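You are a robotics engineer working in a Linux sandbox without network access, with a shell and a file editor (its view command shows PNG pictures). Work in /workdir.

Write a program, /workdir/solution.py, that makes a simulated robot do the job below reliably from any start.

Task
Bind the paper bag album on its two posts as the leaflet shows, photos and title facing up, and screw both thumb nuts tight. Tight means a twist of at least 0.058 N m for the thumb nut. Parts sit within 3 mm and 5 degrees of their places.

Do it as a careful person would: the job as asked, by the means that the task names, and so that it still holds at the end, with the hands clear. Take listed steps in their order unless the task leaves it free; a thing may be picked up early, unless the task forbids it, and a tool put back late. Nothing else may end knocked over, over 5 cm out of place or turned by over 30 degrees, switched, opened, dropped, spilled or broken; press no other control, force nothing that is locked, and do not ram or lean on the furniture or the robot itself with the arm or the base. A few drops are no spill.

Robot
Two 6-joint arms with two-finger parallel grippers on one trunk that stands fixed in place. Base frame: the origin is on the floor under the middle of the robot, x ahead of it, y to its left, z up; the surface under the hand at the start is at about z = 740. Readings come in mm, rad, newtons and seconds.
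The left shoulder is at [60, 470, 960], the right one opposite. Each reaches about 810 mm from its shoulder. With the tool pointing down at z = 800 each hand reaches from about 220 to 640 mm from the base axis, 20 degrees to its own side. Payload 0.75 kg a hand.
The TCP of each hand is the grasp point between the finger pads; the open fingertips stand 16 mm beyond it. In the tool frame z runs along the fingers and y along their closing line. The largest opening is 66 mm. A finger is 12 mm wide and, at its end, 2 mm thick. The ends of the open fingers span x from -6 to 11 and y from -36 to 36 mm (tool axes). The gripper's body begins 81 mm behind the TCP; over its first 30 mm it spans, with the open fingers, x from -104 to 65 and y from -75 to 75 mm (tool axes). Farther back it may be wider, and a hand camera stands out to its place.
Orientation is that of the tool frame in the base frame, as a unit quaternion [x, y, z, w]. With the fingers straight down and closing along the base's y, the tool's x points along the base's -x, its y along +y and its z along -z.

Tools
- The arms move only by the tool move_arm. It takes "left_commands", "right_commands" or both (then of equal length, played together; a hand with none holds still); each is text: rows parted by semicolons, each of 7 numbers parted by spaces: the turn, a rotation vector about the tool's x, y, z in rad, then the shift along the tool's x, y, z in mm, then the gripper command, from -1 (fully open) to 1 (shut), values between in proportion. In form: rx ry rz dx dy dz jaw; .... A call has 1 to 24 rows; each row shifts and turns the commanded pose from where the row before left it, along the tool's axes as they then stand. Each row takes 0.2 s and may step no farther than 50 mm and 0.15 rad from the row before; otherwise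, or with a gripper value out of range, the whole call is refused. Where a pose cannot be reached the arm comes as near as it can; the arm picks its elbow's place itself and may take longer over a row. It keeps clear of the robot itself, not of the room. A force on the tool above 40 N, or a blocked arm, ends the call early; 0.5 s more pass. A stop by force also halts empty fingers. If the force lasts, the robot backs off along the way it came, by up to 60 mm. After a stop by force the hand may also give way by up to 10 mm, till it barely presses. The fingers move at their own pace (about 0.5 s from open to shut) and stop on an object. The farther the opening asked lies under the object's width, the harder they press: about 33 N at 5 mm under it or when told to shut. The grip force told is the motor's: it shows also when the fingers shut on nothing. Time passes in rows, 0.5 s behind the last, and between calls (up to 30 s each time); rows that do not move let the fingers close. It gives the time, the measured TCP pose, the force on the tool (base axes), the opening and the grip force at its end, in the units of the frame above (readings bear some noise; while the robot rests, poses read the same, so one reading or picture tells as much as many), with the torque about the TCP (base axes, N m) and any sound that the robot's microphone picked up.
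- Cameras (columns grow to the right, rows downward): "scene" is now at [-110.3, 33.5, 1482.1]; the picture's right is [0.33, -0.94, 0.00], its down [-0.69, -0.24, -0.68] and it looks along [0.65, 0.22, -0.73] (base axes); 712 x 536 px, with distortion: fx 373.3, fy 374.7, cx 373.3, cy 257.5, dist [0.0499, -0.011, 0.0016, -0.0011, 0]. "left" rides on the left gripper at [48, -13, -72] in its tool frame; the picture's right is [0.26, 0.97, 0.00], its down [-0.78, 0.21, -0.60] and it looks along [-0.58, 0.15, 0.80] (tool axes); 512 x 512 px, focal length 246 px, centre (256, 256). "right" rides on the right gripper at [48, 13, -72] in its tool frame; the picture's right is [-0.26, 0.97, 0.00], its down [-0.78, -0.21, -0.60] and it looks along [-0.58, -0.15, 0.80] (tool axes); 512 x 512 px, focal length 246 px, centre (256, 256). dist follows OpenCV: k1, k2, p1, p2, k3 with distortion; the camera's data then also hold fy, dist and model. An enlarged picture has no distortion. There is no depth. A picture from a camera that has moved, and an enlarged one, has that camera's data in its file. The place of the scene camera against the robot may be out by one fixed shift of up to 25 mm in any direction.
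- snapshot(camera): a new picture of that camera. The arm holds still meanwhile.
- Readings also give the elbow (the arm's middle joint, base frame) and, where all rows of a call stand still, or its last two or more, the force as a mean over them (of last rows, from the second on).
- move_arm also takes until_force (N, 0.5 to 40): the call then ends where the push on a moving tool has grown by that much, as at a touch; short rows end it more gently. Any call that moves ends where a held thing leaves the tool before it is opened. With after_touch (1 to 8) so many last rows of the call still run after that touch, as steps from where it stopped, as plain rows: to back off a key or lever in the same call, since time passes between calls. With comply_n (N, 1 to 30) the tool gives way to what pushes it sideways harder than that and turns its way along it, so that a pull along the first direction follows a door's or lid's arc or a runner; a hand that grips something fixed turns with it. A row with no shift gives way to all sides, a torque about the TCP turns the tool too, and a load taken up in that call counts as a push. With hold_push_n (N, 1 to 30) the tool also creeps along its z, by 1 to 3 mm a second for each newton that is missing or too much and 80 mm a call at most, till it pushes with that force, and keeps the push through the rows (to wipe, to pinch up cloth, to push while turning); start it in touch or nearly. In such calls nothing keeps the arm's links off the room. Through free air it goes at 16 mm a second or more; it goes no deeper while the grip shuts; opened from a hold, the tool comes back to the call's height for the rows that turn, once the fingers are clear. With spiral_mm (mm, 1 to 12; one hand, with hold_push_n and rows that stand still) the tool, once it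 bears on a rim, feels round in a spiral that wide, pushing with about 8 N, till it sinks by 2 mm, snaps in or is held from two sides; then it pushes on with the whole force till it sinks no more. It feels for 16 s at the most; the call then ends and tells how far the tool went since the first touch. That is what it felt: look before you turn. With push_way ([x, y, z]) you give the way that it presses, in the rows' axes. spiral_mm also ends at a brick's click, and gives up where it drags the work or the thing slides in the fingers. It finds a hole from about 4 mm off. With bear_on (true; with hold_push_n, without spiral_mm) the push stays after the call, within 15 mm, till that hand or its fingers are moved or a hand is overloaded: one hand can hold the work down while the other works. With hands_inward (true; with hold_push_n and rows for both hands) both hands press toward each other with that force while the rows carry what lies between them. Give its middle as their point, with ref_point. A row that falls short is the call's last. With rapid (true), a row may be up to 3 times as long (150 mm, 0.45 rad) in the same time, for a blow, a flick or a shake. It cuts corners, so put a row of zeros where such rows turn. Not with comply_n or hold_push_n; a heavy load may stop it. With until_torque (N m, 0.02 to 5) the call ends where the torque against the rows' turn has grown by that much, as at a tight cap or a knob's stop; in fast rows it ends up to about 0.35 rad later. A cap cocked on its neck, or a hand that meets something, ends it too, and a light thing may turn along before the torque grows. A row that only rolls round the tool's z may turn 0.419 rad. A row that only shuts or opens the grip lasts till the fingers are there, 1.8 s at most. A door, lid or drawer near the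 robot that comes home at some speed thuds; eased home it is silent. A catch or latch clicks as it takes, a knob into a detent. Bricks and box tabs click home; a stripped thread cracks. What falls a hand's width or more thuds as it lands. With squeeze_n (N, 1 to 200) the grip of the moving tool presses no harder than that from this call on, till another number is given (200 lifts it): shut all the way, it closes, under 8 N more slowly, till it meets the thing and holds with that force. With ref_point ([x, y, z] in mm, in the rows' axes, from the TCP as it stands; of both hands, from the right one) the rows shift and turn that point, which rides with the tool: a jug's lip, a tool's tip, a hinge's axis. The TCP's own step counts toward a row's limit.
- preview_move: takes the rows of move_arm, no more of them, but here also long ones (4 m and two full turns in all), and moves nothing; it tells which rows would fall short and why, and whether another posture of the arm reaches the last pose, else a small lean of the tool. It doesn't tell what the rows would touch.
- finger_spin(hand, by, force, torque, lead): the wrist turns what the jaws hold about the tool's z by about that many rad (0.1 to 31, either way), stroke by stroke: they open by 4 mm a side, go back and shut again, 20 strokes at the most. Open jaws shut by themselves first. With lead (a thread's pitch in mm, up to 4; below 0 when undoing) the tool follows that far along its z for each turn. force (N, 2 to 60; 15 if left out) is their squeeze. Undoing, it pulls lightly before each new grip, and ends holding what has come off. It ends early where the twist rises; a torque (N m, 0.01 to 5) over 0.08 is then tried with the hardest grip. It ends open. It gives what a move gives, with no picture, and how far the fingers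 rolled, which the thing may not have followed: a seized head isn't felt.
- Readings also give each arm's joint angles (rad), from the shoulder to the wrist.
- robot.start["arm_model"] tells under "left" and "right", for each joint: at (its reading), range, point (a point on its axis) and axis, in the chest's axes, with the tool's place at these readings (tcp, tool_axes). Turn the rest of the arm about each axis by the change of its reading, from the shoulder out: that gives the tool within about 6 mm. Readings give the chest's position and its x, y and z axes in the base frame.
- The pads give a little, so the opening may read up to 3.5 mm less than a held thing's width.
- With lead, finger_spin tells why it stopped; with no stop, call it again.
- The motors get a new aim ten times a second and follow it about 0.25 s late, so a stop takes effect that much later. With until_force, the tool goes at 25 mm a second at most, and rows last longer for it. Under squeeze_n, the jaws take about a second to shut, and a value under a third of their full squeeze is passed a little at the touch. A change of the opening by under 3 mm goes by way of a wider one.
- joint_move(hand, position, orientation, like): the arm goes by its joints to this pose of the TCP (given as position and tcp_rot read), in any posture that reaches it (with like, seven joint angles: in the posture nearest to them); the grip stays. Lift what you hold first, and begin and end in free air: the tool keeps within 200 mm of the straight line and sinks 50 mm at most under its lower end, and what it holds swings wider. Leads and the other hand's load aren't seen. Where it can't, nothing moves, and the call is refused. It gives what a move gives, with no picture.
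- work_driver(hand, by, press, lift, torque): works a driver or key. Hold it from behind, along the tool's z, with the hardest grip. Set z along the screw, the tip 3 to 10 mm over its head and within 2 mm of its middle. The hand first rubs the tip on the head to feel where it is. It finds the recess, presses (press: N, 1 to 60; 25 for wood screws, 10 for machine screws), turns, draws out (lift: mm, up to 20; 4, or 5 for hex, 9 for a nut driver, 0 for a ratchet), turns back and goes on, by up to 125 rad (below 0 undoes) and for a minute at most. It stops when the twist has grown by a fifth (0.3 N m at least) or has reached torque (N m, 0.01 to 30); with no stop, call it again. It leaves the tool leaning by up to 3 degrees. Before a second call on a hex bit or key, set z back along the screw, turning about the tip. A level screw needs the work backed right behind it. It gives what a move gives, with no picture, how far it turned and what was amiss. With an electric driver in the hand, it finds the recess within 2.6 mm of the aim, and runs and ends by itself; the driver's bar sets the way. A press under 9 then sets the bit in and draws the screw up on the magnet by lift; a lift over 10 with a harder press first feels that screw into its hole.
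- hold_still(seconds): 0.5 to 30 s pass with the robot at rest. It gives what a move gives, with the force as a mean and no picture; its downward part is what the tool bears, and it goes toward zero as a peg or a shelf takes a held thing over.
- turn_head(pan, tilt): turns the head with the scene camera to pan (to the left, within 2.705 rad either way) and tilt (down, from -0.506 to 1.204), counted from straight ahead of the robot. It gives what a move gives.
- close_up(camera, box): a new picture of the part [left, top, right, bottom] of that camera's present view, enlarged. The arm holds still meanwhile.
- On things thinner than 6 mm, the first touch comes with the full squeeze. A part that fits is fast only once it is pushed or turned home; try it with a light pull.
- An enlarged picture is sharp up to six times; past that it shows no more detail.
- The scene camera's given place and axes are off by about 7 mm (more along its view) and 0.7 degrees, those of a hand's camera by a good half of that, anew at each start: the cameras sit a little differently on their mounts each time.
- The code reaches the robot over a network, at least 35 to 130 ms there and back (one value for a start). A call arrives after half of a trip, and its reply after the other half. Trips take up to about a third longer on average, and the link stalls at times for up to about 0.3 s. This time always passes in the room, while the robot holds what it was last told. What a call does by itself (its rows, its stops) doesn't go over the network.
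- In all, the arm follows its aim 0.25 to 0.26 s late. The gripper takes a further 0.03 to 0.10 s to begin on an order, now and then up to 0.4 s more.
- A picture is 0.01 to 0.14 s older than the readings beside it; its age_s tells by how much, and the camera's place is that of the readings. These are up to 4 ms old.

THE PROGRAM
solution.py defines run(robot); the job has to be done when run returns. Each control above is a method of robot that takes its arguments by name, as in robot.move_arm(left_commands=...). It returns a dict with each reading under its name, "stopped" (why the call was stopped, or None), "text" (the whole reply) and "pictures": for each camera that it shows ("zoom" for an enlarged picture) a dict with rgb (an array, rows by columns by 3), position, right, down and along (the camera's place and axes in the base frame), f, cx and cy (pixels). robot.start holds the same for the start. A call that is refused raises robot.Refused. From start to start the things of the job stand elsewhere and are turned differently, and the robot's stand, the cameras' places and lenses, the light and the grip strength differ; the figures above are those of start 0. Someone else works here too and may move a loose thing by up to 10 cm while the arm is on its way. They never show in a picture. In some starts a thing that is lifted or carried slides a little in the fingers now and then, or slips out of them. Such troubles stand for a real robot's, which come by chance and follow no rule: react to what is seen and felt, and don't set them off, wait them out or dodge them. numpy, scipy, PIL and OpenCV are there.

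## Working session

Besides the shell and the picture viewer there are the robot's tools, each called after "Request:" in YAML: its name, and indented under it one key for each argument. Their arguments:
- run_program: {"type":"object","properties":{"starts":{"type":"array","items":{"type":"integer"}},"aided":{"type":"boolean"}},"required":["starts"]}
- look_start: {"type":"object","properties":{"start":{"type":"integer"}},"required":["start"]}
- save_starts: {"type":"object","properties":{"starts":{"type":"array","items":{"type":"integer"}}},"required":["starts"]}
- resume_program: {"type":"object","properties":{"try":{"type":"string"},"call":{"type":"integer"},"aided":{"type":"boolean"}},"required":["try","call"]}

Start 0 reads:
t: 0.0
left_position: [335.0, 114.7, 1010.6]
left_tcp_rot: [0.0, 1.0, 0.005, -0.004]
left_ft_force: [-0.2, 0.9, 0.0]
left_ft_torque: [-0.02, 0.04, 0.0]
left_grip_width: 66.0
left_gripper_force: 0.1
left_joint angles: [0.911, 0.326, 0.0, 1.293, 0.0, 1.536, 0.911]
left_elbow: [153.0, 348.9, 1225.2]
right_position: [265.3, -117.8, 1089.4]
right_tcp_rot: [-0.001, 1.0, -0.004, -0.002]
right_ft_force: [-0.4, 0.3, 0.1]
right_ft_torque: [-0.01, 0.02, -0.02]
right_grip_width: 66.0
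right_gripper_force: 0.0
right_joint angles: [1.044, 0.182, 0.0, 1.239, 0.0, 1.73, 1.042]
right_elbow: [117.0, -372.9, 1244.0]
chest position: [0.1, 0.0, 960.0]
chest axes: [[1.0, 0.0004, 0.0], [-0.0004, 1.0, 0.0], [0.0, 0.0, 1.0]]
head pan, tilt: [0.333, 0.819]
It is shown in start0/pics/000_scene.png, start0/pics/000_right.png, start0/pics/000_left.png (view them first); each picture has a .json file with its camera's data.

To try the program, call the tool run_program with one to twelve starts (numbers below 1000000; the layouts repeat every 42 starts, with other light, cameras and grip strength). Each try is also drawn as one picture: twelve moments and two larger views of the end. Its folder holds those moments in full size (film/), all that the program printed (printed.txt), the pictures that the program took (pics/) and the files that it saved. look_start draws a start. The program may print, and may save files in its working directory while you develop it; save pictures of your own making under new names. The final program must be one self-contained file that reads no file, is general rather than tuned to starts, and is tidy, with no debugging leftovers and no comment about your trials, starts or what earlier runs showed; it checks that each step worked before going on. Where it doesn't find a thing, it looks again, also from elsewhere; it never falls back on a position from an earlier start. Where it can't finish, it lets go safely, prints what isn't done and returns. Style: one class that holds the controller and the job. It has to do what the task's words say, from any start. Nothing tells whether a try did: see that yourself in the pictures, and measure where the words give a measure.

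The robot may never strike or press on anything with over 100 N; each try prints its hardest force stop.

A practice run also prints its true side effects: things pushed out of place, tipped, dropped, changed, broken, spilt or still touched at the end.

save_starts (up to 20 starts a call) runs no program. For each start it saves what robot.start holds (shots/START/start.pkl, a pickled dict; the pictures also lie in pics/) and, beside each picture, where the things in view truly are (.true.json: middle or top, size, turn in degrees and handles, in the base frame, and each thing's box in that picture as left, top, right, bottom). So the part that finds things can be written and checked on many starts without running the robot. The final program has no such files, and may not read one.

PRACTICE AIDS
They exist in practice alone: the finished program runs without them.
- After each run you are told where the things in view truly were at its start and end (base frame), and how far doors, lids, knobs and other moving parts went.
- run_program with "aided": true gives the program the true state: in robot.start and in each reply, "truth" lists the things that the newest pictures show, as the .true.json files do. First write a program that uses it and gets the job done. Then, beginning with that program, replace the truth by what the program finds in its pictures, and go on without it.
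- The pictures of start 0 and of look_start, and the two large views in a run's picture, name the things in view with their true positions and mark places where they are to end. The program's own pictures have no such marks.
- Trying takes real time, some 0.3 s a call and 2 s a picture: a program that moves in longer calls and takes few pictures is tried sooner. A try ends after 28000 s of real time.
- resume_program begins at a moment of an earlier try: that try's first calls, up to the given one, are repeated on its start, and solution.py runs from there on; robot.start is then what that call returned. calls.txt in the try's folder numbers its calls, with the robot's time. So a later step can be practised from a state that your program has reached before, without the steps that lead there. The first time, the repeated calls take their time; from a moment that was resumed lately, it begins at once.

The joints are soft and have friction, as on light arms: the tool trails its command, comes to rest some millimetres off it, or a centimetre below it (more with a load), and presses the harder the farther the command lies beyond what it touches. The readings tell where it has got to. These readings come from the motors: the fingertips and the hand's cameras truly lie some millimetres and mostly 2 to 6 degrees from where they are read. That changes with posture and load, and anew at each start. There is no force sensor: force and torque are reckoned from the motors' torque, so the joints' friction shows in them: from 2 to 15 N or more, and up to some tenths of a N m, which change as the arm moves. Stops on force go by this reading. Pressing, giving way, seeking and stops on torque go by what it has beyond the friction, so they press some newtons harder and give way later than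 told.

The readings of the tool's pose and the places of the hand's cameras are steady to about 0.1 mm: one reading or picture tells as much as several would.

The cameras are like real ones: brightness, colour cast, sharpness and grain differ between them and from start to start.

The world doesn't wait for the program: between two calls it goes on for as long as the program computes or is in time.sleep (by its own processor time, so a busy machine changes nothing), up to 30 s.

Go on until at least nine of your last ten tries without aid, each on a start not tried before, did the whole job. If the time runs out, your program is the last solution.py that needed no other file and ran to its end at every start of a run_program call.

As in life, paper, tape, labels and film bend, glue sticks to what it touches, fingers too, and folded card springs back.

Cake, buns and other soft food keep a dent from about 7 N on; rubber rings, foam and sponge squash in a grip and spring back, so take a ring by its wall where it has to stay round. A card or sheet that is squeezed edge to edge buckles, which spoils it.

```bash
cd /workdir; ls -laR . | head -100; nproc; free -g; python3 -c "import cv2, numpy, scipy; print(cv2.__version__, numpy.__version__, scipy.__version__)"
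```

```text
.:
total 16
drwxr-xr-x  4 agent agent 4096 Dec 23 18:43 .
drwxr-xr-x 22 root  root  4096 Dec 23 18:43 ..
drwxr-xr-x  2 agent agent 4096 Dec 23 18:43 pics
drwxr-xr-x  3 agent agent 4096 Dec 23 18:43 start0

./pics:
total 8
drwxr-xr-x 2 agent agent 4096 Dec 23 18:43 .
drwxr-xr-x 4 agent agent 4096 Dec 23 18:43 ..

./start0:
total 12
drwxr-xr-x 3 agent agent 4096 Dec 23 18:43 .
drwxr-xr-x 4 agent agent 4096 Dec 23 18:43 ..
drwxr-xr-x 2 agent agent 4096 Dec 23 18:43 pics

./start0/pics:
total 1220
drwxr-xr-x 2 agent agent   4096 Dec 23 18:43 .
drwxr-xr-x 3 agent agent   4096 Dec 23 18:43 ..
-rw-r--r-- 1 agent agent    196 Jan  1  1970 000_left.json
-rw-r--r-- 1 agent agent 382439 Jan  1  1970 000_left.png
-rw-r--r-- 1 agent agent    199 Jan  1  1970 000_right.json
-rw-r--r-- 1 agent agent 360106 Jan  1  1970 000_right.png
-rw-r--r-- 1 agent agent    273 Jan  1  1970 000_scene.json
-rw-r--r-- 1 agent agent 481264 Jan  1  1970 000_scene.png
2
               total        used        free      shared  buff/cache   available
Mem:               3           0           3           0           0           3
Swap:              0           0           0
4.12.0 2.3.5 1.16.1
```

View /workdir/start0/pics/000_scene.png

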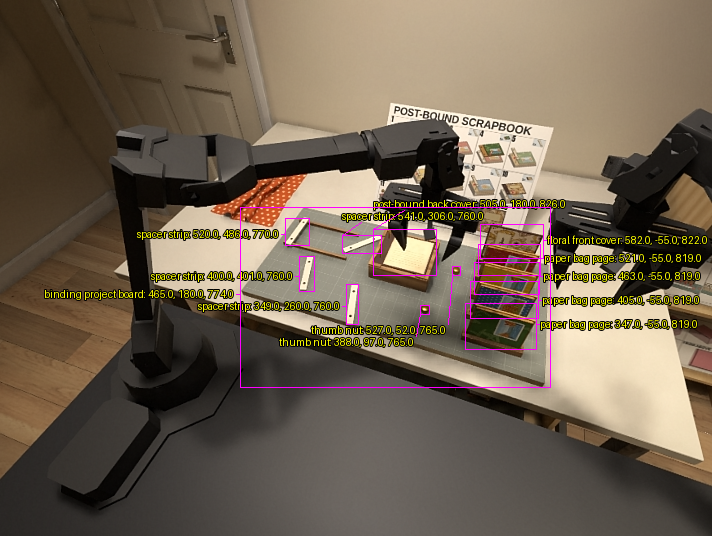

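View /workdir/start0/pics/000_left.png

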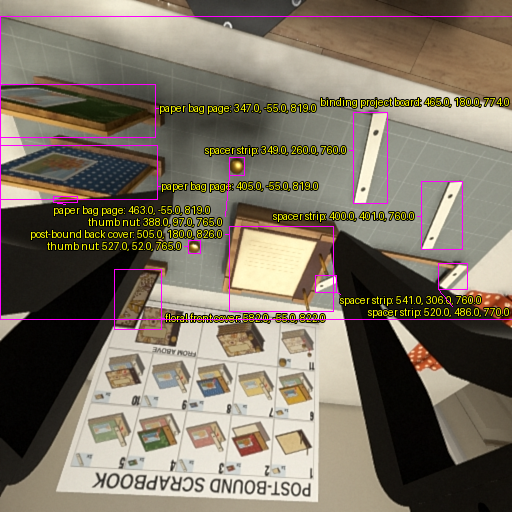

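View /workdir/start0/pics/000_right.png

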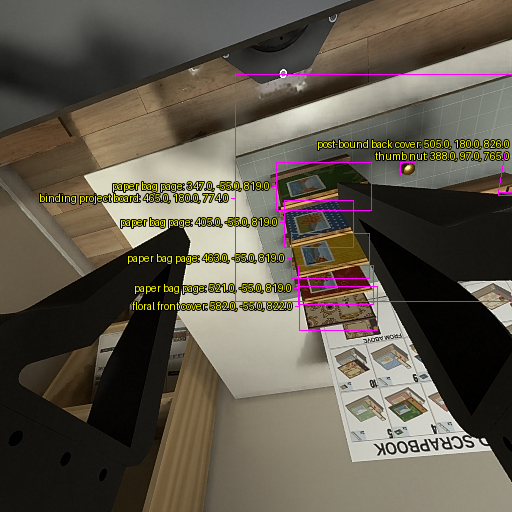

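Request:
save_starts:
  starts: [0,1,2,3,4,5,6,7,8,9,10,11,12,13,14,15,16,17,18,19]

```text
shots/0: start.pkl, pics/000_scene.true.json, pics/000_right.true.json, pics/000_left.true.json
shots/1: start.pkl, pics/000_scene.true.json, pics/000_right.true.json, pics/000_left.true.json
shots/2: start.pkl, pics/000_scene.true.json, pics/000_right.true.json, pics/000_left.true.json
shots/3: start.pkl, pics/000_scene.true.json, pics/000_right.true.json, pics/000_left.true.json
shots/4: start.pkl, pics/000_scene.true.json, pics/000_right.true.json, pics/000_left.true.json
shots/5: start.pkl, pics/000_scene.true.json, pics/000_right.true.json, pics/000_left.true.json
shots/6: start.pkl, pics/000_scene.true.json, pics/000_right.true.json, pics/000_left.true.json
shots/7: start.pkl, pics/000_scene.true.json, pics/000_right.true.json, pics/000_left.true.json
shots/8: start.pkl, pics/000_scene.true.json, pics/000_right.true.json, pics/000_left.true.json
shots/9: start.pkl, pics/000_scene.true.json, pics/000_right.true.json, pics/000_left.true.json
shots/10: start.pkl, pics/000_scene.true.json, pics/000_right.true.json, pics/000_left.true.json
shots/11: start.pkl, pics/000_scene.true.json, pics/000_right.true.json, pics/000_left.true.json
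shots/12: start.pkl, pics/000_scene.true.json, pics/000_right.true.json, pics/000_left.true.json
shots/13: start.pkl, pics/000_scene.true.json, pics/000_right.true.json, pics/000_left.true.json
shots/14: start.pkl, pics/000_scene.true.json, pics/000_right.true.json, pics/000_left.true.json
shots/15: start.pkl, pics/000_scene.true.json, pics/000_right.true.json, pics/000_left.true.json
shots/16: start.pkl, pics/000_scene.true.json, pics/000_right.true.json, pics/000_left.true.json
shots/17: start.pkl, pics/000_scene.true.json, pics/000_right.true.json, pics/000_left.true.json
shots/18: start.pkl, pics/000_scene.true.json, pics/000_right.true.json, pics/000_left.true.json
shots/19: start.pkl, pics/000_scene.true.json, pics/000_right.true.json, pics/000_left.true.json
```

```bash
cd /workdir; cat start0/pics/*.json; ls shots/0 shots/0/pics; cat shots/0/pics/*scene.true.json
```

```text
{"position": [288.2, 101.3, 1083.3], "right": [-0.2557, 0.9667, 0.0116], "down": [0.7814, 0.1996, 0.5913], "along": [0.5693, 0.1603, -0.8064], "f": 246.2, "cx": 256.0, "cy": 256.0, "age_s": 0.031}{"position": [217.6, -104.4, 1161.4], "right": [0.2551, 0.9669, -0.0108], "down": [0.7789, -0.1988, 0.5948], "along": [0.5729, -0.1602, -0.8038], "f": 246.2, "cx": 256.0, "cy": 256.0, "age_s": 0.027}{"position": [-110.3, 33.5, 1482.1], "right": [0.3279, -0.9447, 0.0], "down": [-0.6899, -0.2395, -0.6832], "along": [0.6454, 0.224, -0.7303], "f": 373.3, "cx": 373.3, "cy": 257.5, "fy": 374.7, "dist": [0.0499, -0.011, 0.0016, -0.0011, 0], "model": "radial", "age_s": 0.038}shots/0:
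pics
start.pkl

shots/0/pics:
000_left.json
000_left.png
000_left.true.json
000_right.json
000_right.png
000_right.true.json
000_scene.json
000_scene.png
000_scene.true.json
{"time_s": 0.0, "things": [{"name": "paper bag page", "centre": [521.0, -55.0, 819.0], "size": [122.0, 110.0, 8.0], "yaw": -180.0, "tilt": 91, "foot_top_z": [758.0, 880.0], "box": [478, 244, 540, 275]}, {"name": "spacer strip", "centre": [541.0, 306.0, 760.0], "size": [16.0, 110.0, 4.0], "yaw": -132.0, "tilt": 0, "foot_top_z": [758.0, 762.0], "box": [342, 235, 381, 253]}, {"name": "paper bag page", "centre": [347.0, -55.0, 819.0], "size": [122.0, 110.0, 8.0], "yaw": -180.0, "tilt": 91, "foot_top_z": [758.0, 880.0], "box": [465, 303, 536, 349]}, {"name": "spacer strip", "centre": [349.0, 260.0, 760.0], "size": [16.0, 110.0, 4.0], "yaw": -75.0, "tilt": 0, "foot_top_z": [758.0, 762.0], "box": [346, 284, 358, 324]}, {"name": "paper bag page", "centre": [463.0, -55.0, 819.0], "size": [122.0, 110.0, 8.0], "yaw": -180.0, "tilt": 91, "foot_top_z": [758.0, 880.0], "box": [474, 262, 539, 294]}, {"name": "spacer strip", "centre": [400.0, 401.0, 760.0], "size": [16.0, 110.0, 4.0], "yaw": -74.0, "tilt": 0, "foot_top_z": [758.0, 762.0], "box": [299, 256, 314, 291]}, {"name": "paper bag page", "centre": [405.0, -55.0, 819.0], "size": [122.0, 110.0, 8.0], "yaw": -180.0, "tilt": 91, "foot_top_z": [758.0, 880.0], "box": [470, 281, 538, 318]}, {"name": "spacer strip", "centre": [520.0, 486.0, 770.0], "size": [16.0, 110.0, 4.0], "yaw": -90.0, "tilt": 0, "foot_top_z": [768.0, 772.0], "box": [285, 218, 309, 245]}, {"name": "floral front cover", "centre": [582.0, -55.0, 822.0], "size": [128.0, 116.0, 4.0], "yaw": -22.0, "tilt": 90, "foot_top_z": [758.0, 886.0], "box": [480, 224, 543, 258]}, {"name": "thumb nut", "centre":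 [527.0, 52.0, 765.0], "size": [18.0, 18.0, 13.0], "yaw": -136.0, "tilt": 0, "foot_top_z": [758.0, 771.0], "box": [452, 266, 460, 275]}, {"name": "thumb nut", "centre": [388.0, 97.0, 765.0], "size": [18.0, 18.0, 13.0], "yaw": 17.0, "tilt": 0, "foot_top_z": [758.0, 771.0], "box": [420, 305, 429, 314]}, {"name": "post-bound back cover", "centre": [505.0, 180.0, 826.0], "size": [128.0, 116.0, 47.0], "yaw": -90.0, "tilt": 0, "foot_top_z": [803.0, 850.0], "box": [373, 229, 436, 275]}, {"name": "binding project board", "centre": [465.0, 180.0, 774.0], "size": [690.0, 330.0, 68.0], "yaw": -90.0, "tilt": 0, "foot_top_z": [740.0, 808.0], "box": [240, 207, 550, 387]}]}
```

```bash
cd /workdir; cat > /tmp/a.py <<'E'
import json,glob,pickle
for s in range(20):
    t=json.load(open(f'shots/{s}/pics/000_scene.true.json'))['things']
    d=pickle.load(open(f'shots/{s}/start.pkl','rb'))
    print(s, d['left_position'], d['right_position'], d.get('chest position'), d['pictures']['scene']['position'])
    for x in sorted(t,key=lambda x:x['name']): print('    ',x['name'],x['centre'],x['size'],x['yaw'],x['tilt'],x['foot_top_z'], {k:v for k,v in x.items() if k not in ('name','centre','size','yaw','tilt','foot_top_z','box')})
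d=pickle.load(open(f'shots/0/start.pkl','rb'))
for k,v in d.items():
    if k!='pictures': print(k,v)
E
python3 /tmp/a.py > /tmp/a.out; head -120 /tmp/a.out; tail -60 /tmp/a.out
```

```text
0 [335.0, 114.7, 1010.6] [265.3, -117.8, 1089.4] [0.1, 0.0, 960.0] [-110.3   33.5 1482.1]
     binding project board [465.0, 180.0, 774.0] [690.0, 330.0, 68.0] -90.0 0 [740.0, 808.0] {}
     floral front cover [582.0, -55.0, 822.0] [128.0, 116.0, 4.0] -22.0 90 [758.0, 886.0] {}
     paper bag page [521.0, -55.0, 819.0] [122.0, 110.0, 8.0] -180.0 91 [758.0, 880.0] {}
     paper bag page [347.0, -55.0, 819.0] [122.0, 110.0, 8.0] -180.0 91 [758.0, 880.0] {}
     paper bag page [463.0, -55.0, 819.0] [122.0, 110.0, 8.0] -180.0 91 [758.0, 880.0] {}
     paper bag page [405.0, -55.0, 819.0] [122.0, 110.0, 8.0] -180.0 91 [758.0, 880.0] {}
     post-bound back cover [505.0, 180.0, 826.0] [128.0, 116.0, 47.0] -90.0 0 [803.0, 850.0] {}
     spacer strip [541.0, 306.0, 760.0] [16.0, 110.0, 4.0] -132.0 0 [758.0, 762.0] {}
     spacer strip [349.0, 260.0, 760.0] [16.0, 110.0, 4.0] -75.0 0 [758.0, 762.0] {}
     spacer strip [400.0, 401.0, 760.0] [16.0, 110.0, 4.0] -74.0 0 [758.0, 762.0] {}
     spacer strip [520.0, 486.0, 770.0] [16.0, 110.0, 4.0] -90.0 0 [768.0, 772.0] {}
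     thumb nut [527.0, 52.0, 765.0] [18.0, 18.0, 13.0] -136.0 0 [758.0, 771.0] {}
     thumb nut [388.0, 97.0, 765.0] [18.0, 18.0, 13.0] 17.0 0 [758.0, 771.0] {}
1 [319.0, 155.1, 1043.8] [374.0, -186.9, 1010.9] [0.1, -0.1, 959.9] [-118.    43.3 1477.6]
     binding project board [465.0, 180.0, 774.0] [690.0, 330.0, 68.0] -90.0 0 [740.0, 808.0] {}
     floral front cover [582.0, -55.0, 822.0] [128.0, 116.0, 4.0] -25.0 90 [758.0, 886.0] {}
     paper bag page [521.0, -55.0, 819.0] [122.0, 110.0, 8.0] -180.0 91 [758.0, 880.0] {}
     paper bag page [347.0, -55.0, 819.0] [122.0, 110.0, 8.0] -180.0 91 [758.0, 880.0] {}
     paper bag page [463.0, -55.0, 819.0] [122.0, 110.0, 8.0] -180.0 91 [758.0, 880.0] {}
     paper bag page [405.0, -55.0, 819.0] [122.0, 110.0, 8.0] -180.0 91 [758.0, 880.0] {}
     post-bound back cover [505.0, 180.0, 826.0] [128.0, 116.0, 47.0] -90.0 0 [803.0, 850.0] {}
     spacer strip [451.0, 310.0, 760.0] [16.0, 110.0, 4.0] -144.0 0 [758.0, 762.0] {}
     spacer strip [354.0, 183.0, 760.0] [16.0, 110.0, 4.0] -95.0 0 [758.0, 762.0] {}
     spacer strip [338.0, 349.0, 760.0] [16.0, 110.0, 4.0] 31.0 0 [758.0, 762.0] {}
     spacer strip [409.0, 473.0, 760.0] [16.0, 110.0, 4.0] -37.0 0 [758.0, 762.0] {}
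     thumb nut [395.0, 64.0, 765.0] [18.0, 18.0, 13.0] 133.0 0 [758.0, 771.0] {}
     thumb nut [426.0, 137.0, 765.0] [18.0, 18.0, 13.0] -111.0 0 [758.0, 771.0] {}
2 [340.3, 98.7, 1041.7] [303.8, -182.8, 1128.1] [0.1, -0.1, 959.9] [-114.1   39.8 1480.4]
     binding project board [415.0, 130.0, 774.0] [690.0, 330.0, 68.0] -90.0 0 [740.0, 808.0] {}
     floral front cover [532.0, -105.0, 822.0] [128.0, 116.0, 4.0] -18.0 90 [758.0, 886.0] {}
     paper bag page [471.0, -105.0, 819.0] [122.0, 110.0, 8.0] -180.0 91 [758.0, 880.0] {}
     paper bag page [297.0, -105.0, 819.0] [122.0, 110.0, 8.0] -180.0 91 [758.0, 880.0] {}
     paper bag page [413.0, -105.0, 819.0] [122.0, 110.0, 8.0] -180.0 91 [758.0, 880.0] {}
     paper bag page [355.0, -105.0, 819.0] [122.0, 110.0, 8.0] -180.0 91 [758.0, 880.0] {}
     post-bound back cover [455.0, 130.0, 826.0] [128.0, 116.0, 47.0] -90.0 0 [803.0, 850.0] {}
     spacer strip [283.0, 202.0, 760.0] [16.0, 110.0, 4.0] -172.0 0 [758.0, 762.0] {}
     spacer strip [470.0, 342.0, 770.0] [16.0, 110.0, 4.0] -90.0 0 [768.0, 772.0] {}
     spacer strip [510.0, 229.0, 760.0] [16.0, 110.0, 4.0] 88.0 0 [758.0, 762.0] {}
     spacer strip [319.0, 429.0, 760.0] [16.0, 110.0, 4.0] 92.0 0 [758.0, 762.0] {}
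     thumb nut [553.0, 389.0, 765.0] [18.0, 18.0, 13.0] 135.0 0 [758.0, 771.0] {}
     thumb nut [342.0, 128.0, 765.0] [18.0, 18.0, 13.0] -147.0 0 [758.0, 771.0] {}
3 [320.2, 151.1, 1012.1] [420.1, -767.2, 992.2] [0.0, -0.1, 960.1] [-116.   31. 1474.]
     binding project board [465.0, 180.0, 774.0] [690.0, 330.0, 68.0] -90.0 0 [740.0, 808.0] {}
     floral front cover [582.0, -55.0, 822.0] [128.0, 116.0, 4.0] -19.0 90 [758.0, 886.0] {}
     paper bag page [521.0, -55.0, 819.0] [122.0, 110.0, 8.0] -180.0 91 [758.0, 880.0] {}
     paper bag page [347.0, -55.0, 819.0] [122.0, 110.0, 8.0] -180.0 91 [758.0, 880.0] {}
     paper bag page [463.0, -55.0, 819.0] [122.0, 110.0, 8.0] -180.0 91 [758.0, 880.0] {}
     paper bag page [405.0, -55.0, 819.0] [122.0, 110.0, 8.0] -180.0 91 [758.0, 880.0] {}
     post-bound back cover [505.0, 180.0, 826.0] [128.0, 116.0, 47.0] -90.0 0 [803.0, 850.0] {}
     spacer strip [339.0, 325.0, 760.0] [16.0, 110.0, 4.0] 40.0 0 [758.0, 762.0] {}
     spacer strip [370.0, 145.0, 760.0] [16.0, 110.0, 4.0] -10.0 0 [758.0, 762.0] {}
     spacer strip [360.0, 432.0, 760.0] [16.0, 110.0, 4.0] -68.0 0 [758.0, 762.0] {}
     spacer strip [461.0, 284.0, 760.0] [16.0, 110.0, 4.0] 120.0 0 [758.0, 762.0] {}
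     thumb nut [664.0, 138.0, 747.0] [18.0, 18.0, 13.0] 20.0 180 [740.0, 753.0] {}
     thumb nut [622.0, 293.0, 765.0] [18.0, 18.0, 13.0] -141.0 0 [758.0, 771.0] {}
4 [354.1, 14.2, 1009.2] [430.3, -375.3, 1064.3] [0.0, -0.0, 959.9] [-107.3   11.6 1479.4]
     binding project board [465.0, -20.0, 774.0] [690.0, 330.0, 68.0] -90.0 0 [740.0, 808.0] {}
     floral front cover [582.0, -255.0, 822.0] [128.0, 116.0, 4.0] -20.0 90 [758.0, 886.0] {}
     paper bag page [521.0, -255.0, 819.0] [122.0, 110.0, 8.0] -180.0 91 [758.0, 880.0] {}
     paper bag page [347.0, -255.0, 819.0] [122.0, 110.0, 8.0] -180.0 91 [758.0, 880.0] {}
     paper bag page [463.0, -255.0, 819.0] [122.0, 110.0, 8.0] -180.0 91 [758.0, 880.0] {}
     paper bag page [405.0, -255.0, 819.0] [122.0, 110.0, 8.0] -180.0 91 [758.0, 880.0] {}
     post-bound back cover [505.0, -20.0, 826.0] [128.0, 116.0, 47.0] -90.0 0 [803.0, 850.0] {}
     spacer strip [388.0, -90.0, 760.0] [16.0, 110.0, 4.0] -8.0 0 [758.0, 762.0] {}
     spacer strip [319.0, 176.0, 760.0] [16.0, 110.0, 4.0] 6.0 0 [758.0, 762.0] {}
     spacer strip [377.0, 296.0, 760.0] [16.0, 110.0, 4.0] 131.0 0 [758.0, 762.0] {}
     spacer strip [395.0, 59.0, 760.0] [16.0, 110.0, 4.0] -11.0 0 [758.0, 762.0] {}
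     thumb nut [457.0, -116.0, 765.0] [18.0, 18.0, 13.0] -87.0 0 [758.0, 771.0] {}
     thumb nut [501.0, 294.0, 765.0] [18.0, 18.0, 13.0] 92.0 0 [758.0, 771.0] {}
5 [351.5, 41.0, 1009.8] [377.0, -257.9, 1038.8] [0.1, -0.0, 959.9] [-111.2  -16.1 1475.3]
     binding project board [515.0, -20.0, 774.0] [690.0, 330.0, 68.0] -90.0 0 [740.0, 808.0] {}
     floral front cover [632.0, -255.0, 822.0] [128.0, 116.0, 4.0] -17.0 90 [758.0, 886.0] {}
     paper bag page [571.0, -255.0, 819.0] [122.0, 110.0, 8.0] -180.0 91 [758.0, 880.0] {}
     paper bag page [397.0, -255.0, 819.0] [122.0, 110.0, 8.0] -180.0 91 [758.0, 880.0] {}
     paper bag page [513.0, -255.0, 819.0] [122.0, 110.0, 8.0] -180.0 91 [758.0, 880.0] {}
     paper bag page [455.0, -255.0, 819.0] [122.0, 110.0, 8.0] -180.0 91 [758.0, 880.0] {}
     post-bound back cover [555.0, -20.0, 826.0] [128.0, 116.0, 47.0] -90.0 0 [803.0, 850.0] {}
     spacer strip [426.0, 288.0, 760.0] [16.0, 110.0, 4.0] 76.0 0 [758.0, 762.0] {}
     spacer strip [463.0, 15.0, 760.0] [16.0, 110.0, 4.0] -15.0 0 [758.0, 762.0] {}
     spacer strip [421.0, 106.0, 760.0] [16.0, 110.0, 4.0] -95.0 0 [758.0, 762.0] {}
     spacer strip [570.0, 286.0, 770.0] [16.0, 110.0, 4.0] -90.0 0 [768.0, 772.0] {}
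     thumb nut [636.0, 336.0, 750.0] [18.0, 18.0, 13.0] 10.0 38 [738.0, 763.0] {}
     thumb nut [649.0, 205.0, 765.0] [18.0, 18.0, 13.0] 120.0 0 [758.0, 771.0] {}
6 [284.7, 55.8, 1078.0] [444.1, -367.7, 1040.6] [0.1, -0.0, 960.1] [-102.7   22.3 1488.4]
     binding project board [515.0, 30.0, 774.0] [690.0, 330.0, 68.0] -90.0 0 [740.0, 808.0] {}
     floral front cover [632.0, -205.0, 822.0] [128.0, 116.0, 4.0] -19.0 90 [758.0, 886.0] {}
     paper bag page [571.0, -205.0, 819.0] [122.0, 110.0, 8.0] -180.0 91 [758.0, 880.0] {}
     paper bag page [397.0, -205.0, 819.0] [122.0, 110.0, 8.0] -180.0 91 [758.0, 880.0] {}
     paper bag page [513.0, -205.0, 819.0] [122.0, 110.0, 8.0] -180.0 91 [758.0, 880.0] {}
     paper bag page [455.0, -205.0, 819.0] [122.0, 110.0, 8.0] -180.0 91 [758.0, 880.0] {}
     post-bound back cover [555.0, 30.0, 826.0] [128.0, 116.0, 47.0] -90.0 0 [803.0, 850.0] {}
     spacer strip [634.0, -86.0, 760.0] [16.0, 110.0, 4.0] 131.0 0 [758.0, 762.0] {}
     spacer strip [442.0, 327.0, 760.0] [16.0, 110.0, 4.0] -33.0 0 [758.0, 762.0] {}
     spacer strip [627.0, 167.0, 760.0] [16.0, 110.0, 4.0] -87.0 0 [758.0, 762.0] {}
     spacer strip [570.0, 336.0, 770.0] [16.0, 110.0, 4.0] -90.0 0 [768.0, 772.0] {}
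     thumb nut [389.0, 244.0, 765.0] [18.0, 18.0, 13.0] -2.0 0 [758.0, 771.0] {}
     thumb nut [525.0, 158.0, 765.0] [18.0, 18.0, 13.0] -19.0 0 [758.0, 771.0] {}
7 [335.5, 113.2, 1010.6] [352.5, -225.3, 1054.5] [-0.0, 0.1, 960.0] [-107.2   28.6 1484.2]
     binding project board [465.0, 130.0, 774.0] [690.0, 330.0, 68.0] -90.0 0 [740.0, 808.0] {}
     floral front cover [582.0, -105.0, 822.0] [128.0, 116.0, 4.0] -23.0 90 [758.0, 886.0] {}
     paper bag page [521.0, -105.0, 819.0] [122.0, 110.0, 8.0] -180.0 91 [758.0, 880.0] {}
     paper bag page [347.0, -105.0, 819.0] [122.0, 110.0, 8.0] -180.0 91 [758.0, 880.0] {}
     paper bag page [463.0, -105.0, 819.0] [122.0, 110.0, 8.0] -180.0 91 [758.0, 880.0] {}
     paper bag page [405.0, -105.0, 819.0] [122.0, 110.0, 8.0] -180.0 91 [758.0, 880.0] {}
     post-bound back cover [505.0, 130.0, 826.0] [128.0, 116.0, 47.0] -90.0 0 [803.0, 850.0] {}
     spacer strip [520.0, 295.0, 770.0] [16.0, 110.0, 4.0] -90.0 0 [768.0, 772.0] {}
     spacer strip [398.0, 406.0, 760.0] [16.0, 110.0, 4.0] 18.0 0 [758.0, 762.0] {}
     spacer strip [380.0, 254.0, 760.0] [16.0, 110.0, 4.0] -112.0 0 [758.0, 762.0] {}
     spacer strip [589.0, 407.0, 760.0] [16.0, 110.0, 4.0] -168.0 0 [758.0, 762.0] {}
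     thumb nut [318.0, 35.0, 765.0] [18.0, 18.0, 13.0] -150.0 0 [758.0, 771.0] {}
     thumb nut [284.0, 98.0, 747.0] [18.0, 18.0, 13.0] 92.0 0 [740.0, 753.0] {}
8 [335.6, 112.8, 1010.7] [322.3, -147.0, 1032.5] [-0.1, -0.1, 959.9] [-105.7    6.2 1481. ]
     binding project board [465.0, 80.0, 774.0] [690.0, 330.0, 68.0] -90.0 0 [740.0, 808.0] {}
     floral front cover [582.0, -155.0, 822.0] [128.0, 116.0, 4.0] -18.0 90 [758.0, 886.0] {}
     paper bag page [521.0, -155.0, 819.0] [122.0, 110.0, 8.0] -180.0 91 [758.0, 880.0] {}
     paper bag page [347.0, -155.0, 819.0] [122.0, 110.0, 8.0] -180.0 91 [758.0, 880.0] {}
     paper bag page [463.0, -155.0, 819.0] [122.0, 110.0, 8.0] -180.0 91 [758.0, 880.0] {}
     paper bag page [405.0, -155.0, 819.0] [122.0, 110.0, 8.0] -180.0 91 [758.0, 880.0] {}
     post-bound back cover [505.0, 80.0, 826.0] [128.0, 116.0, 47.0] -90.0 0 [803.0, 850.0] {}
     spacer strip [383.0, 294.0, 760.0] [16.0, 110.0, 4.0] 101.0 0 [758.0, 762.0] {}
     spacer strip [549.0, 255.0, 760.0] [16.0, 110.0, 4.0] 5.0 0 [758.0, 762.0] {}
     thumb nut [543.0, 98.0, 765.0] [18.0, 18.0, 13.0] -1.0 0 [758.0, 771.0] {}
     thumb nut [455.0, 207.0, 765.0] [18.0, 18.0, 13.0] 65.0 0 [758.0, 771.0] {}
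19 [353.3, 21.8, 1008.4] [421.6, -371.2, 1081.6] [-0.1, -0.1, 960.0] [-112.   -18.2 1474.8]
     binding project board [465.0, -20.0, 774.0] [690.0, 330.0, 68.0] -90.0 0 [740.0, 808.0] {}
     floral front cover [582.0, -255.0, 822.0] [128.0, 116.0, 4.0] -17.0 90 [758.0, 886.0] {}
     paper bag page [521.0, -255.0, 819.0] [122.0, 110.0, 8.0] -180.0 91 [758.0, 880.0] {}
     paper bag page [347.0, -255.0, 819.0] [122.0, 110.0, 8.0] -180.0 91 [758.0, 880.0] {}
     paper bag page [463.0, -255.0, 819.0] [122.0, 110.0, 8.0] -180.0 91 [758.0, 880.0] {}
     paper bag page [405.0, -255.0, 819.0] [122.0, 110.0, 8.0] -180.0 91 [758.0, 880.0] {}
     post-bound back cover [505.0, -20.0, 826.0] [128.0, 116.0, 47.0] -90.0 0 [803.0, 850.0] {}
     spacer strip [618.0, 83.0, 760.0] [16.0, 110.0, 4.0] 172.0 0 [758.0, 762.0] {}
     spacer strip [520.0, 192.0, 770.0] [16.0, 110.0, 4.0] -90.0 0 [768.0, 772.0] {}
     spacer strip [339.0, 94.0, 760.0] [16.0, 110.0, 4.0] -35.0 0 [758.0, 762.0] {}
     spacer strip [416.0, 269.0, 760.0] [16.0, 110.0, 4.0] 137.0 0 [758.0, 762.0] {}
     thumb nut [462.0, 131.0, 765.0] [18.0, 18.0, 13.0] -100.0 0 [758.0, 771.0] {}
     thumb nut [531.0, 244.0, 765.0] [18.0, 18.0, 13.0] -126.0 0 [758.0, 771.0] {}
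stopped None
text t: 0.0
left_position: [335.0, 114.7, 1010.6]
left_tcp_rot: [0.0, 1.0, 0.005, -0.004]
left_ft_force: [-0.2, 0.9, 0.0]
left_ft_torque: [-0.02, 0.04, 0.0]
left_grip_width: 66.0
left_gripper_force: 0.1
left_joint angles: [0.911, 0.326, 0.0, 1.293, 0.0, 1.536, 0.911]
left_elbow: [153.0, 348.9, 1225.2]
right_position: [265.3, -117.8, 1089.4]
right_tcp_rot: [-0.001, 1.0, -0.004, -0.002]
right_ft_force: [-0.4, 0.3, 0.1]
right_ft_torque: [-0.01, 0.02, -0.02]
right_grip_width: 66.0
right_gripper_force: 0.0
right_joint angles: [1.044, 0.182, 0.0, 1.239, 0.0, 1.73, 1.042]
right_elbow: [117.0, -372.9, 1244.0]
chest position: [0.1, 0.0, 960.0]
chest axes: [[1.0, 0.0004, 0.0], [-0.0004, 1.0, 0.0], [0.0, 0.0, 1.0]]
head pan, tilt: [0.333, 0.819]
t 0.0
left_position [335.0, 114.7, 1010.6]
left_tcp_rot [0.0, 1.0, 0.005, -0.004]
left_ft_force [-0.2, 0.9, 0.0]
left_ft_torque [-0.02, 0.04, 0.0]
left_grip_width 66.0
left_gripper_force 0.1
left_joint angles [0.911, 0.326, 0.0, 1.293, 0.0, 1.536, 0.911]
left_elbow [153.0, 348.9, 1225.2]
right_position [265.3, -117.8, 1089.4]
right_tcp_rot [-0.001, 1.0, -0.004, -0.002]
right_ft_force [-0.4, 0.3, 0.1]
right_ft_torque [-0.01, 0.02, -0.02]
right_grip_width 66.0
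right_gripper_force 0.0
right_joint angles [1.044, 0.182, 0.0, 1.239, 0.0, 1.73, 1.042]
right_elbow [117.0, -372.9, 1244.0]
chest position [0.1, 0.0, 960.0]
chest axes [[1.0, 0.0004, 0.0], [-0.0004, 1.0, 0.0], [0.0, 0.0, 1.0]]
head pan, tilt [0.333, 0.819]
arm_model {'left': {'at': [0.91193, 0.32655, 0.0, 1.29346, 0.00052, 1.53572, 0.91089], 'range': [[-3.05433, 3.05433], [-1.81514, 1.22173], [0.0, 0.0], [0.03491, 3.10669], [-3.05433, 3.05433], [-1.8326, 2.19911], [-3.05433, 3.05433]], 'point': [[60.0, 470.0, -48.0], [60.0, 470.0, 0.0], [60.0, 470.0, 0.0], [153.4, 349.3, 265.1], [275.7, 191.4, 255.2], [336.9, 112.4, 250.3], [335.9, 113.5, 145.6]], 'axis': [[0.0, 0.0, -1.0], [0.7907, 0.6122, 0.0], [0.0, 0.0, 0.0], [0.7907, 0.6122, 0.0], [-0.6115, 0.7897, 0.0492], [0.7907, 0.6122, -0.0004], [0.009, -0.0109, 0.9999]], 'slides': [False, False, False, False, False, False, False], 'tcp': [335.2, 114.6, 50.6], 'tool_axes': [[-1.0, 0.0001, 0.0082], [0.0002, 0.9999, 0.0109], [-0.0082, 0.0109, -0.9999]]}, 'right': {'at': [1.04353, 0.18151, 0.0, 1.23988, -0.00052, 1.7298, 1.04161], 'range': [[-3.05433, 3.05433], [-1.81514, 1.22173], [0.0, 0.0], [0.03491, 3.10669], [-3.05433, 3.05433], [-1.8326, 2.19911], [-3.05433, 3.05433]], 'point': [[60.0, -470.0, -48.1], [60.0, -470.0, 0.0], [60.0, -470.0, 0.0], [116.7, -372.6, 284.3], [216.2, -201.7, 314.1], [266.0, -116.2, 328.9], [265.5, -117.1, 224.2]], 'axis': [[0.0, 0.0, 1.0], [-0.8642, 0.5032, 0.0], [0.0, 0.0, 0.0], [-0.8642, 0.5032, 0.0], [0.4976, 0.8546, 0.1488], [-0.8642, 0.5032, -0.0005], [-0.0044, -0.0086, -1.0]], 'slides': [False, False, False, False, False, False, False], 'tcp': [265.2, -117.9, 129.2], 'tool_axes': [[-1.0, -0.001, 0.0036], [-0.001, 1.0, -0.0086], [-0.0036, -0.0086, -1.0]]}}
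```

```bash
cd /workdir; cat > /tmp/m.py <<'E'
from PIL import Image
ims=[Image.open(f'shots/{s}/pics/000_scene.png') for s in range(1,10)]
print([i.size for i in ims])
W=712;H=536
o=Image.new('RGB',(W*3,H*3))
for i,im in enumerate(ims): o.paste(im,((i%3)*W,(i//3)*H))
o.save('/tmp/m.png')
E
python3 /tmp/m.py
```

```text
[(712, 536), (712, 536), (712, 536), (712, 536), (712, 536), (712, 536), (712, 536), (712, 536), (712, 536)]
```

View /tmp/m.png

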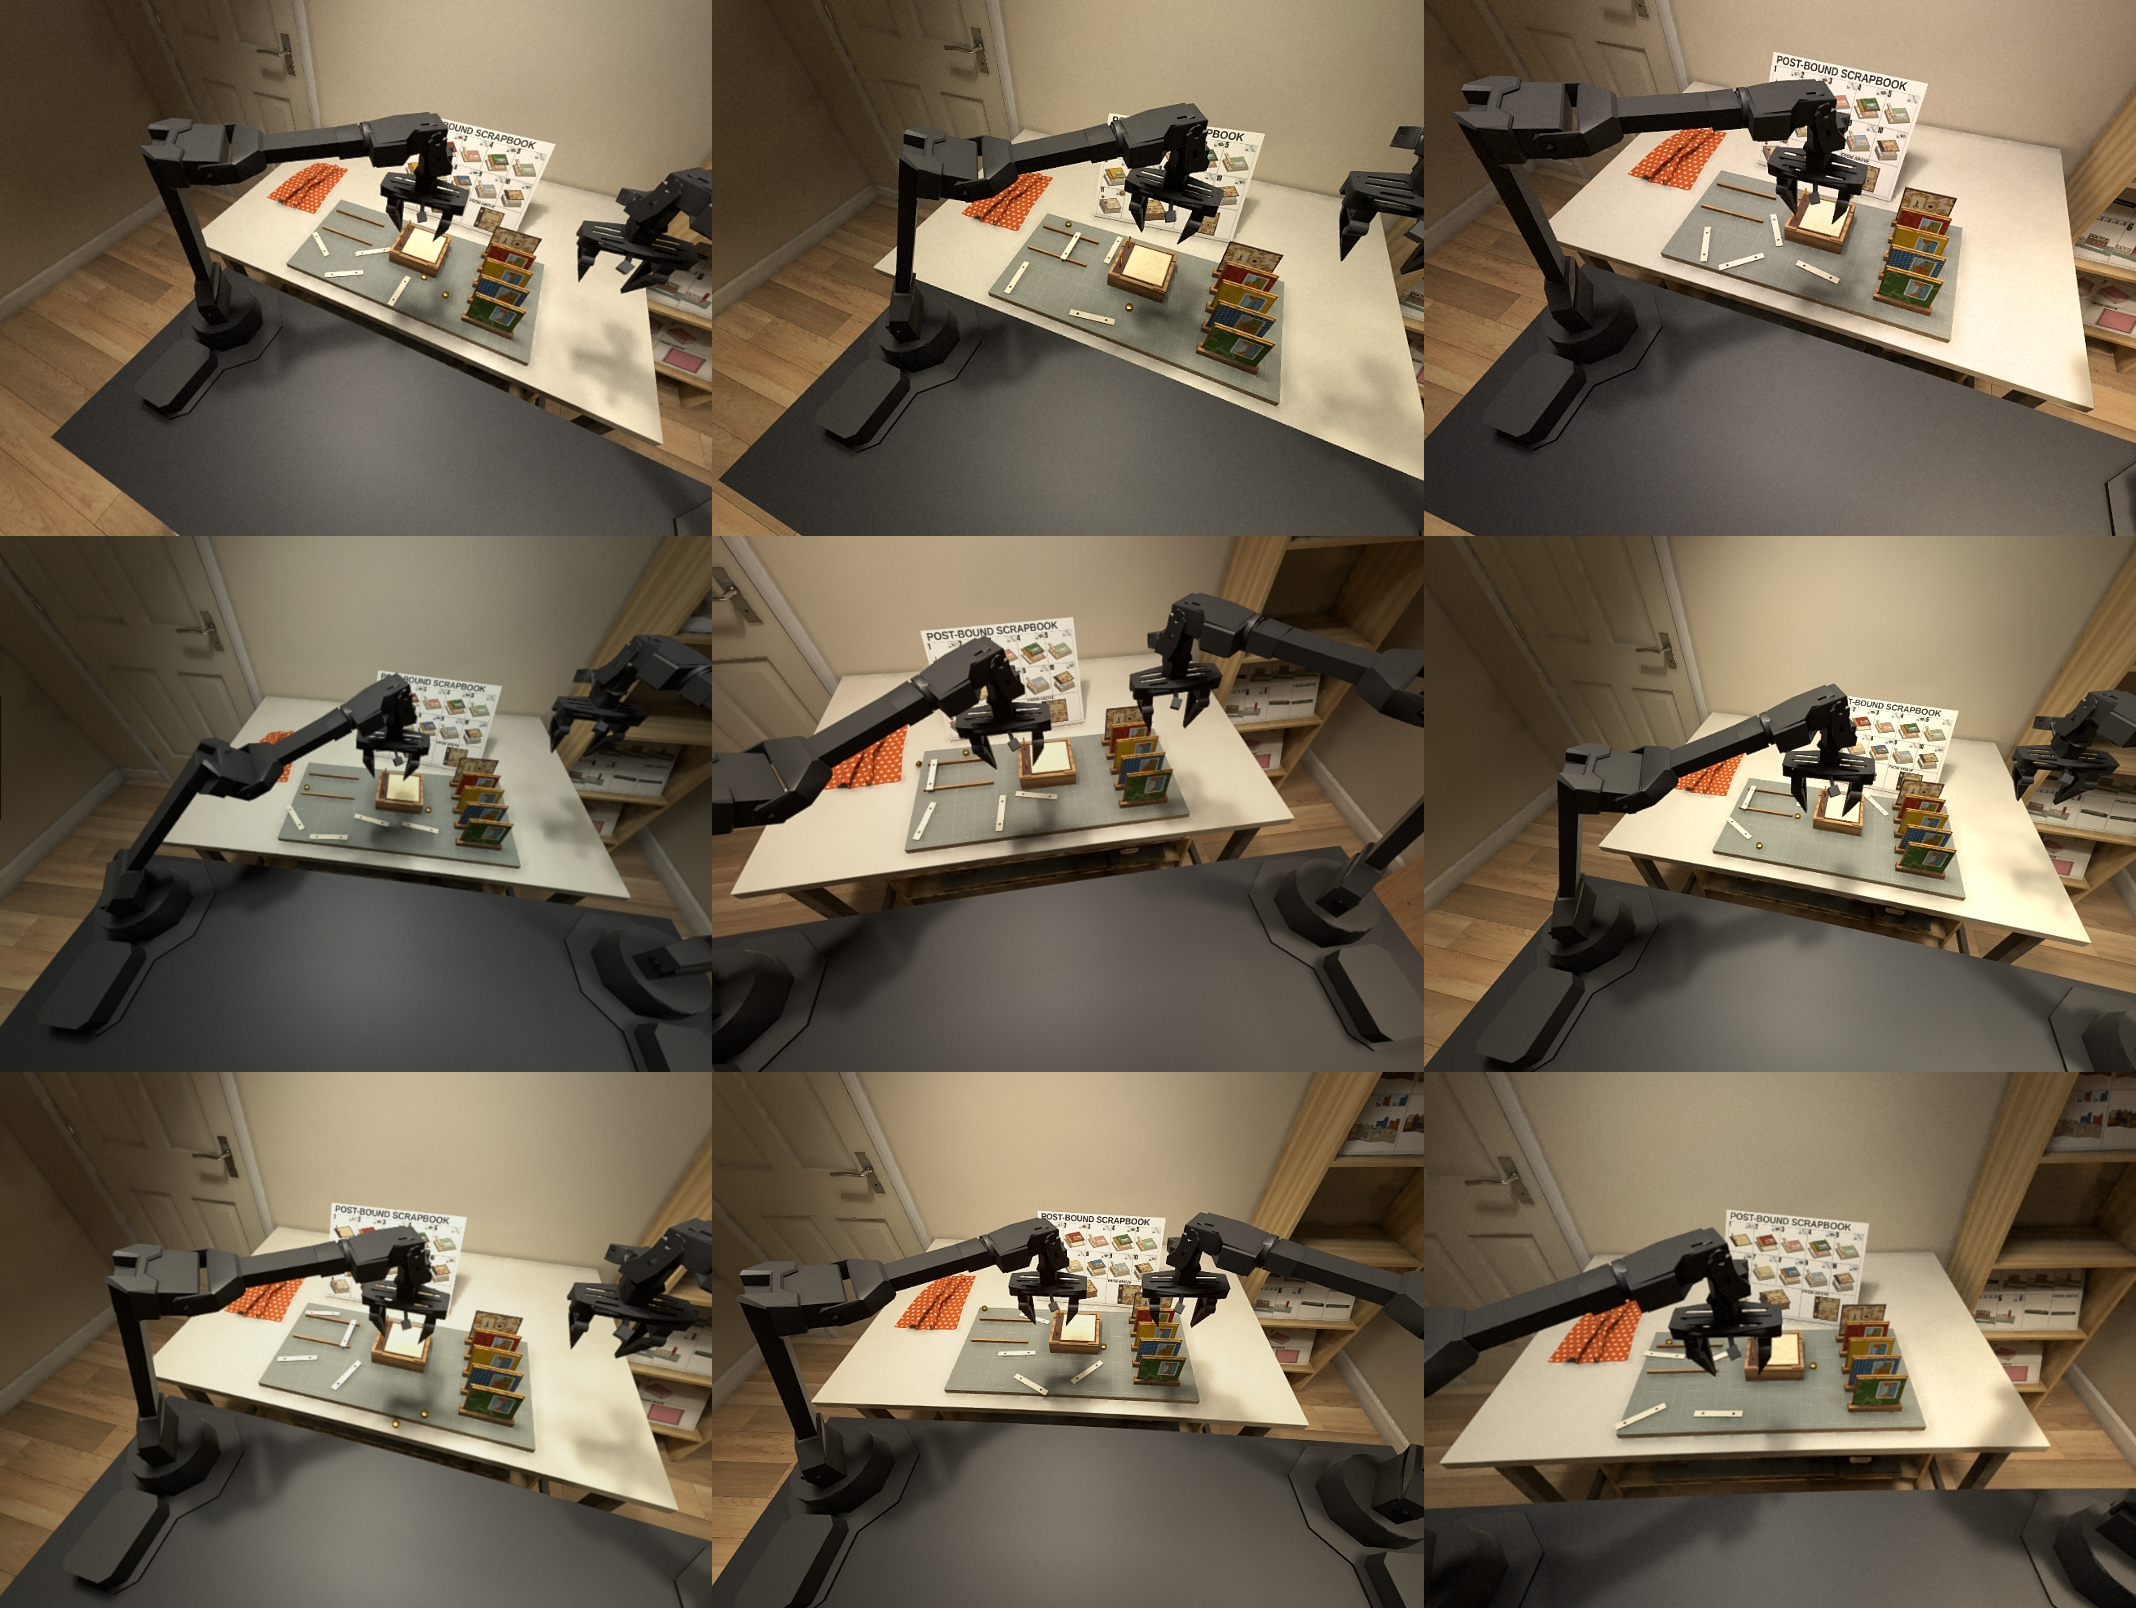

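Request:
save_starts:
  starts: [20,21,22,23,24,25,26,27,28,29,30,31,32,33,34,35,36,37,38,39]

```text
shots/20: start.pkl, pics/000_scene.true.json, pics/000_right.true.json, pics/000_left.true.json
shots/21: start.pkl, pics/000_scene.true.json, pics/000_right.true.json, pics/000_left.true.json
shots/22: start.pkl, pics/000_scene.true.json, pics/000_right.true.json, pics/000_left.true.json
shots/23: start.pkl, pics/000_scene.true.json, pics/000_right.true.json, pics/000_left.true.json
shots/24: start.pkl, pics/000_scene.true.json, pics/000_right.true.json, pics/000_left.true.json
shots/25: start.pkl, pics/000_scene.true.json, pics/000_right.true.json, pics/000_left.true.json
shots/26: start.pkl, pics/000_scene.true.json, pics/000_right.true.json, pics/000_left.true.json
shots/27: start.pkl, pics/000_scene.true.json, pics/000_right.true.json, pics/000_left.true.json
shots/28: start.pkl, pics/000_scene.true.json, pics/000_right.true.json, pics/000_left.true.json
shots/29: start.pkl, pics/000_scene.true.json, pics/000_right.true.json, pics/000_left.true.json
shots/30: start.pkl, pics/000_scene.true.json, pics/000_right.true.json, pics/000_left.true.json
shots/31: start.pkl, pics/000_scene.true.json, pics/000_right.true.json, pics/000_left.true.json
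shots/32: start.pkl, pics/000_scene.true.json, pics/000_right.true.json, pics/000_left.true.json
shots/33: start.pkl, pics/000_scene.true.json, pics/000_right.true.json, pics/000_left.true.json
shots/34: start.pkl, pics/000_scene.true.json, pics/000_right.true.json, pics/000_left.true.json
shots/35: start.pkl, pics/000_scene.true.json, pics/000_right.true.json, pics/000_left.true.json
shots/36: start.pkl, pics/000_scene.true.json, pics/000_right.true.json, pics/000_left.true.json
shots/37: start.pkl, pics/000_scene.true.json, pics/000_right.true.json, pics/000_left.true.json
shots/38: start.pkl, pics/000_scene.true.json, pics/000_right.true.json, pics/000_left.true.json
shots/39: start.pkl, pics/000_scene.true.json, pics/000_right.true.json, pics/000_left.true.json
```

Request:
save_starts:
  starts: [40,41,42,43,44,45]

```text
shots/40: start.pkl, pics/000_scene.true.json, pics/000_right.true.json, pics/000_left.true.json
shots/41: start.pkl, pics/000_scene.true.json, pics/000_right.true.json, pics/000_left.true.json
shots/42: start.pkl, pics/000_scene.true.json, pics/000_right.true.json, pics/000_left.true.json
shots/43: start.pkl, pics/000_scene.true.json, pics/000_right.true.json, pics/000_left.true.json
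shots/44: start.pkl, pics/000_scene.true.json, pics/000_right.true.json, pics/000_left.true.json
shots/45: start.pkl, pics/000_scene.true.json, pics/000_right.true.json, pics/000_left.true.json
```

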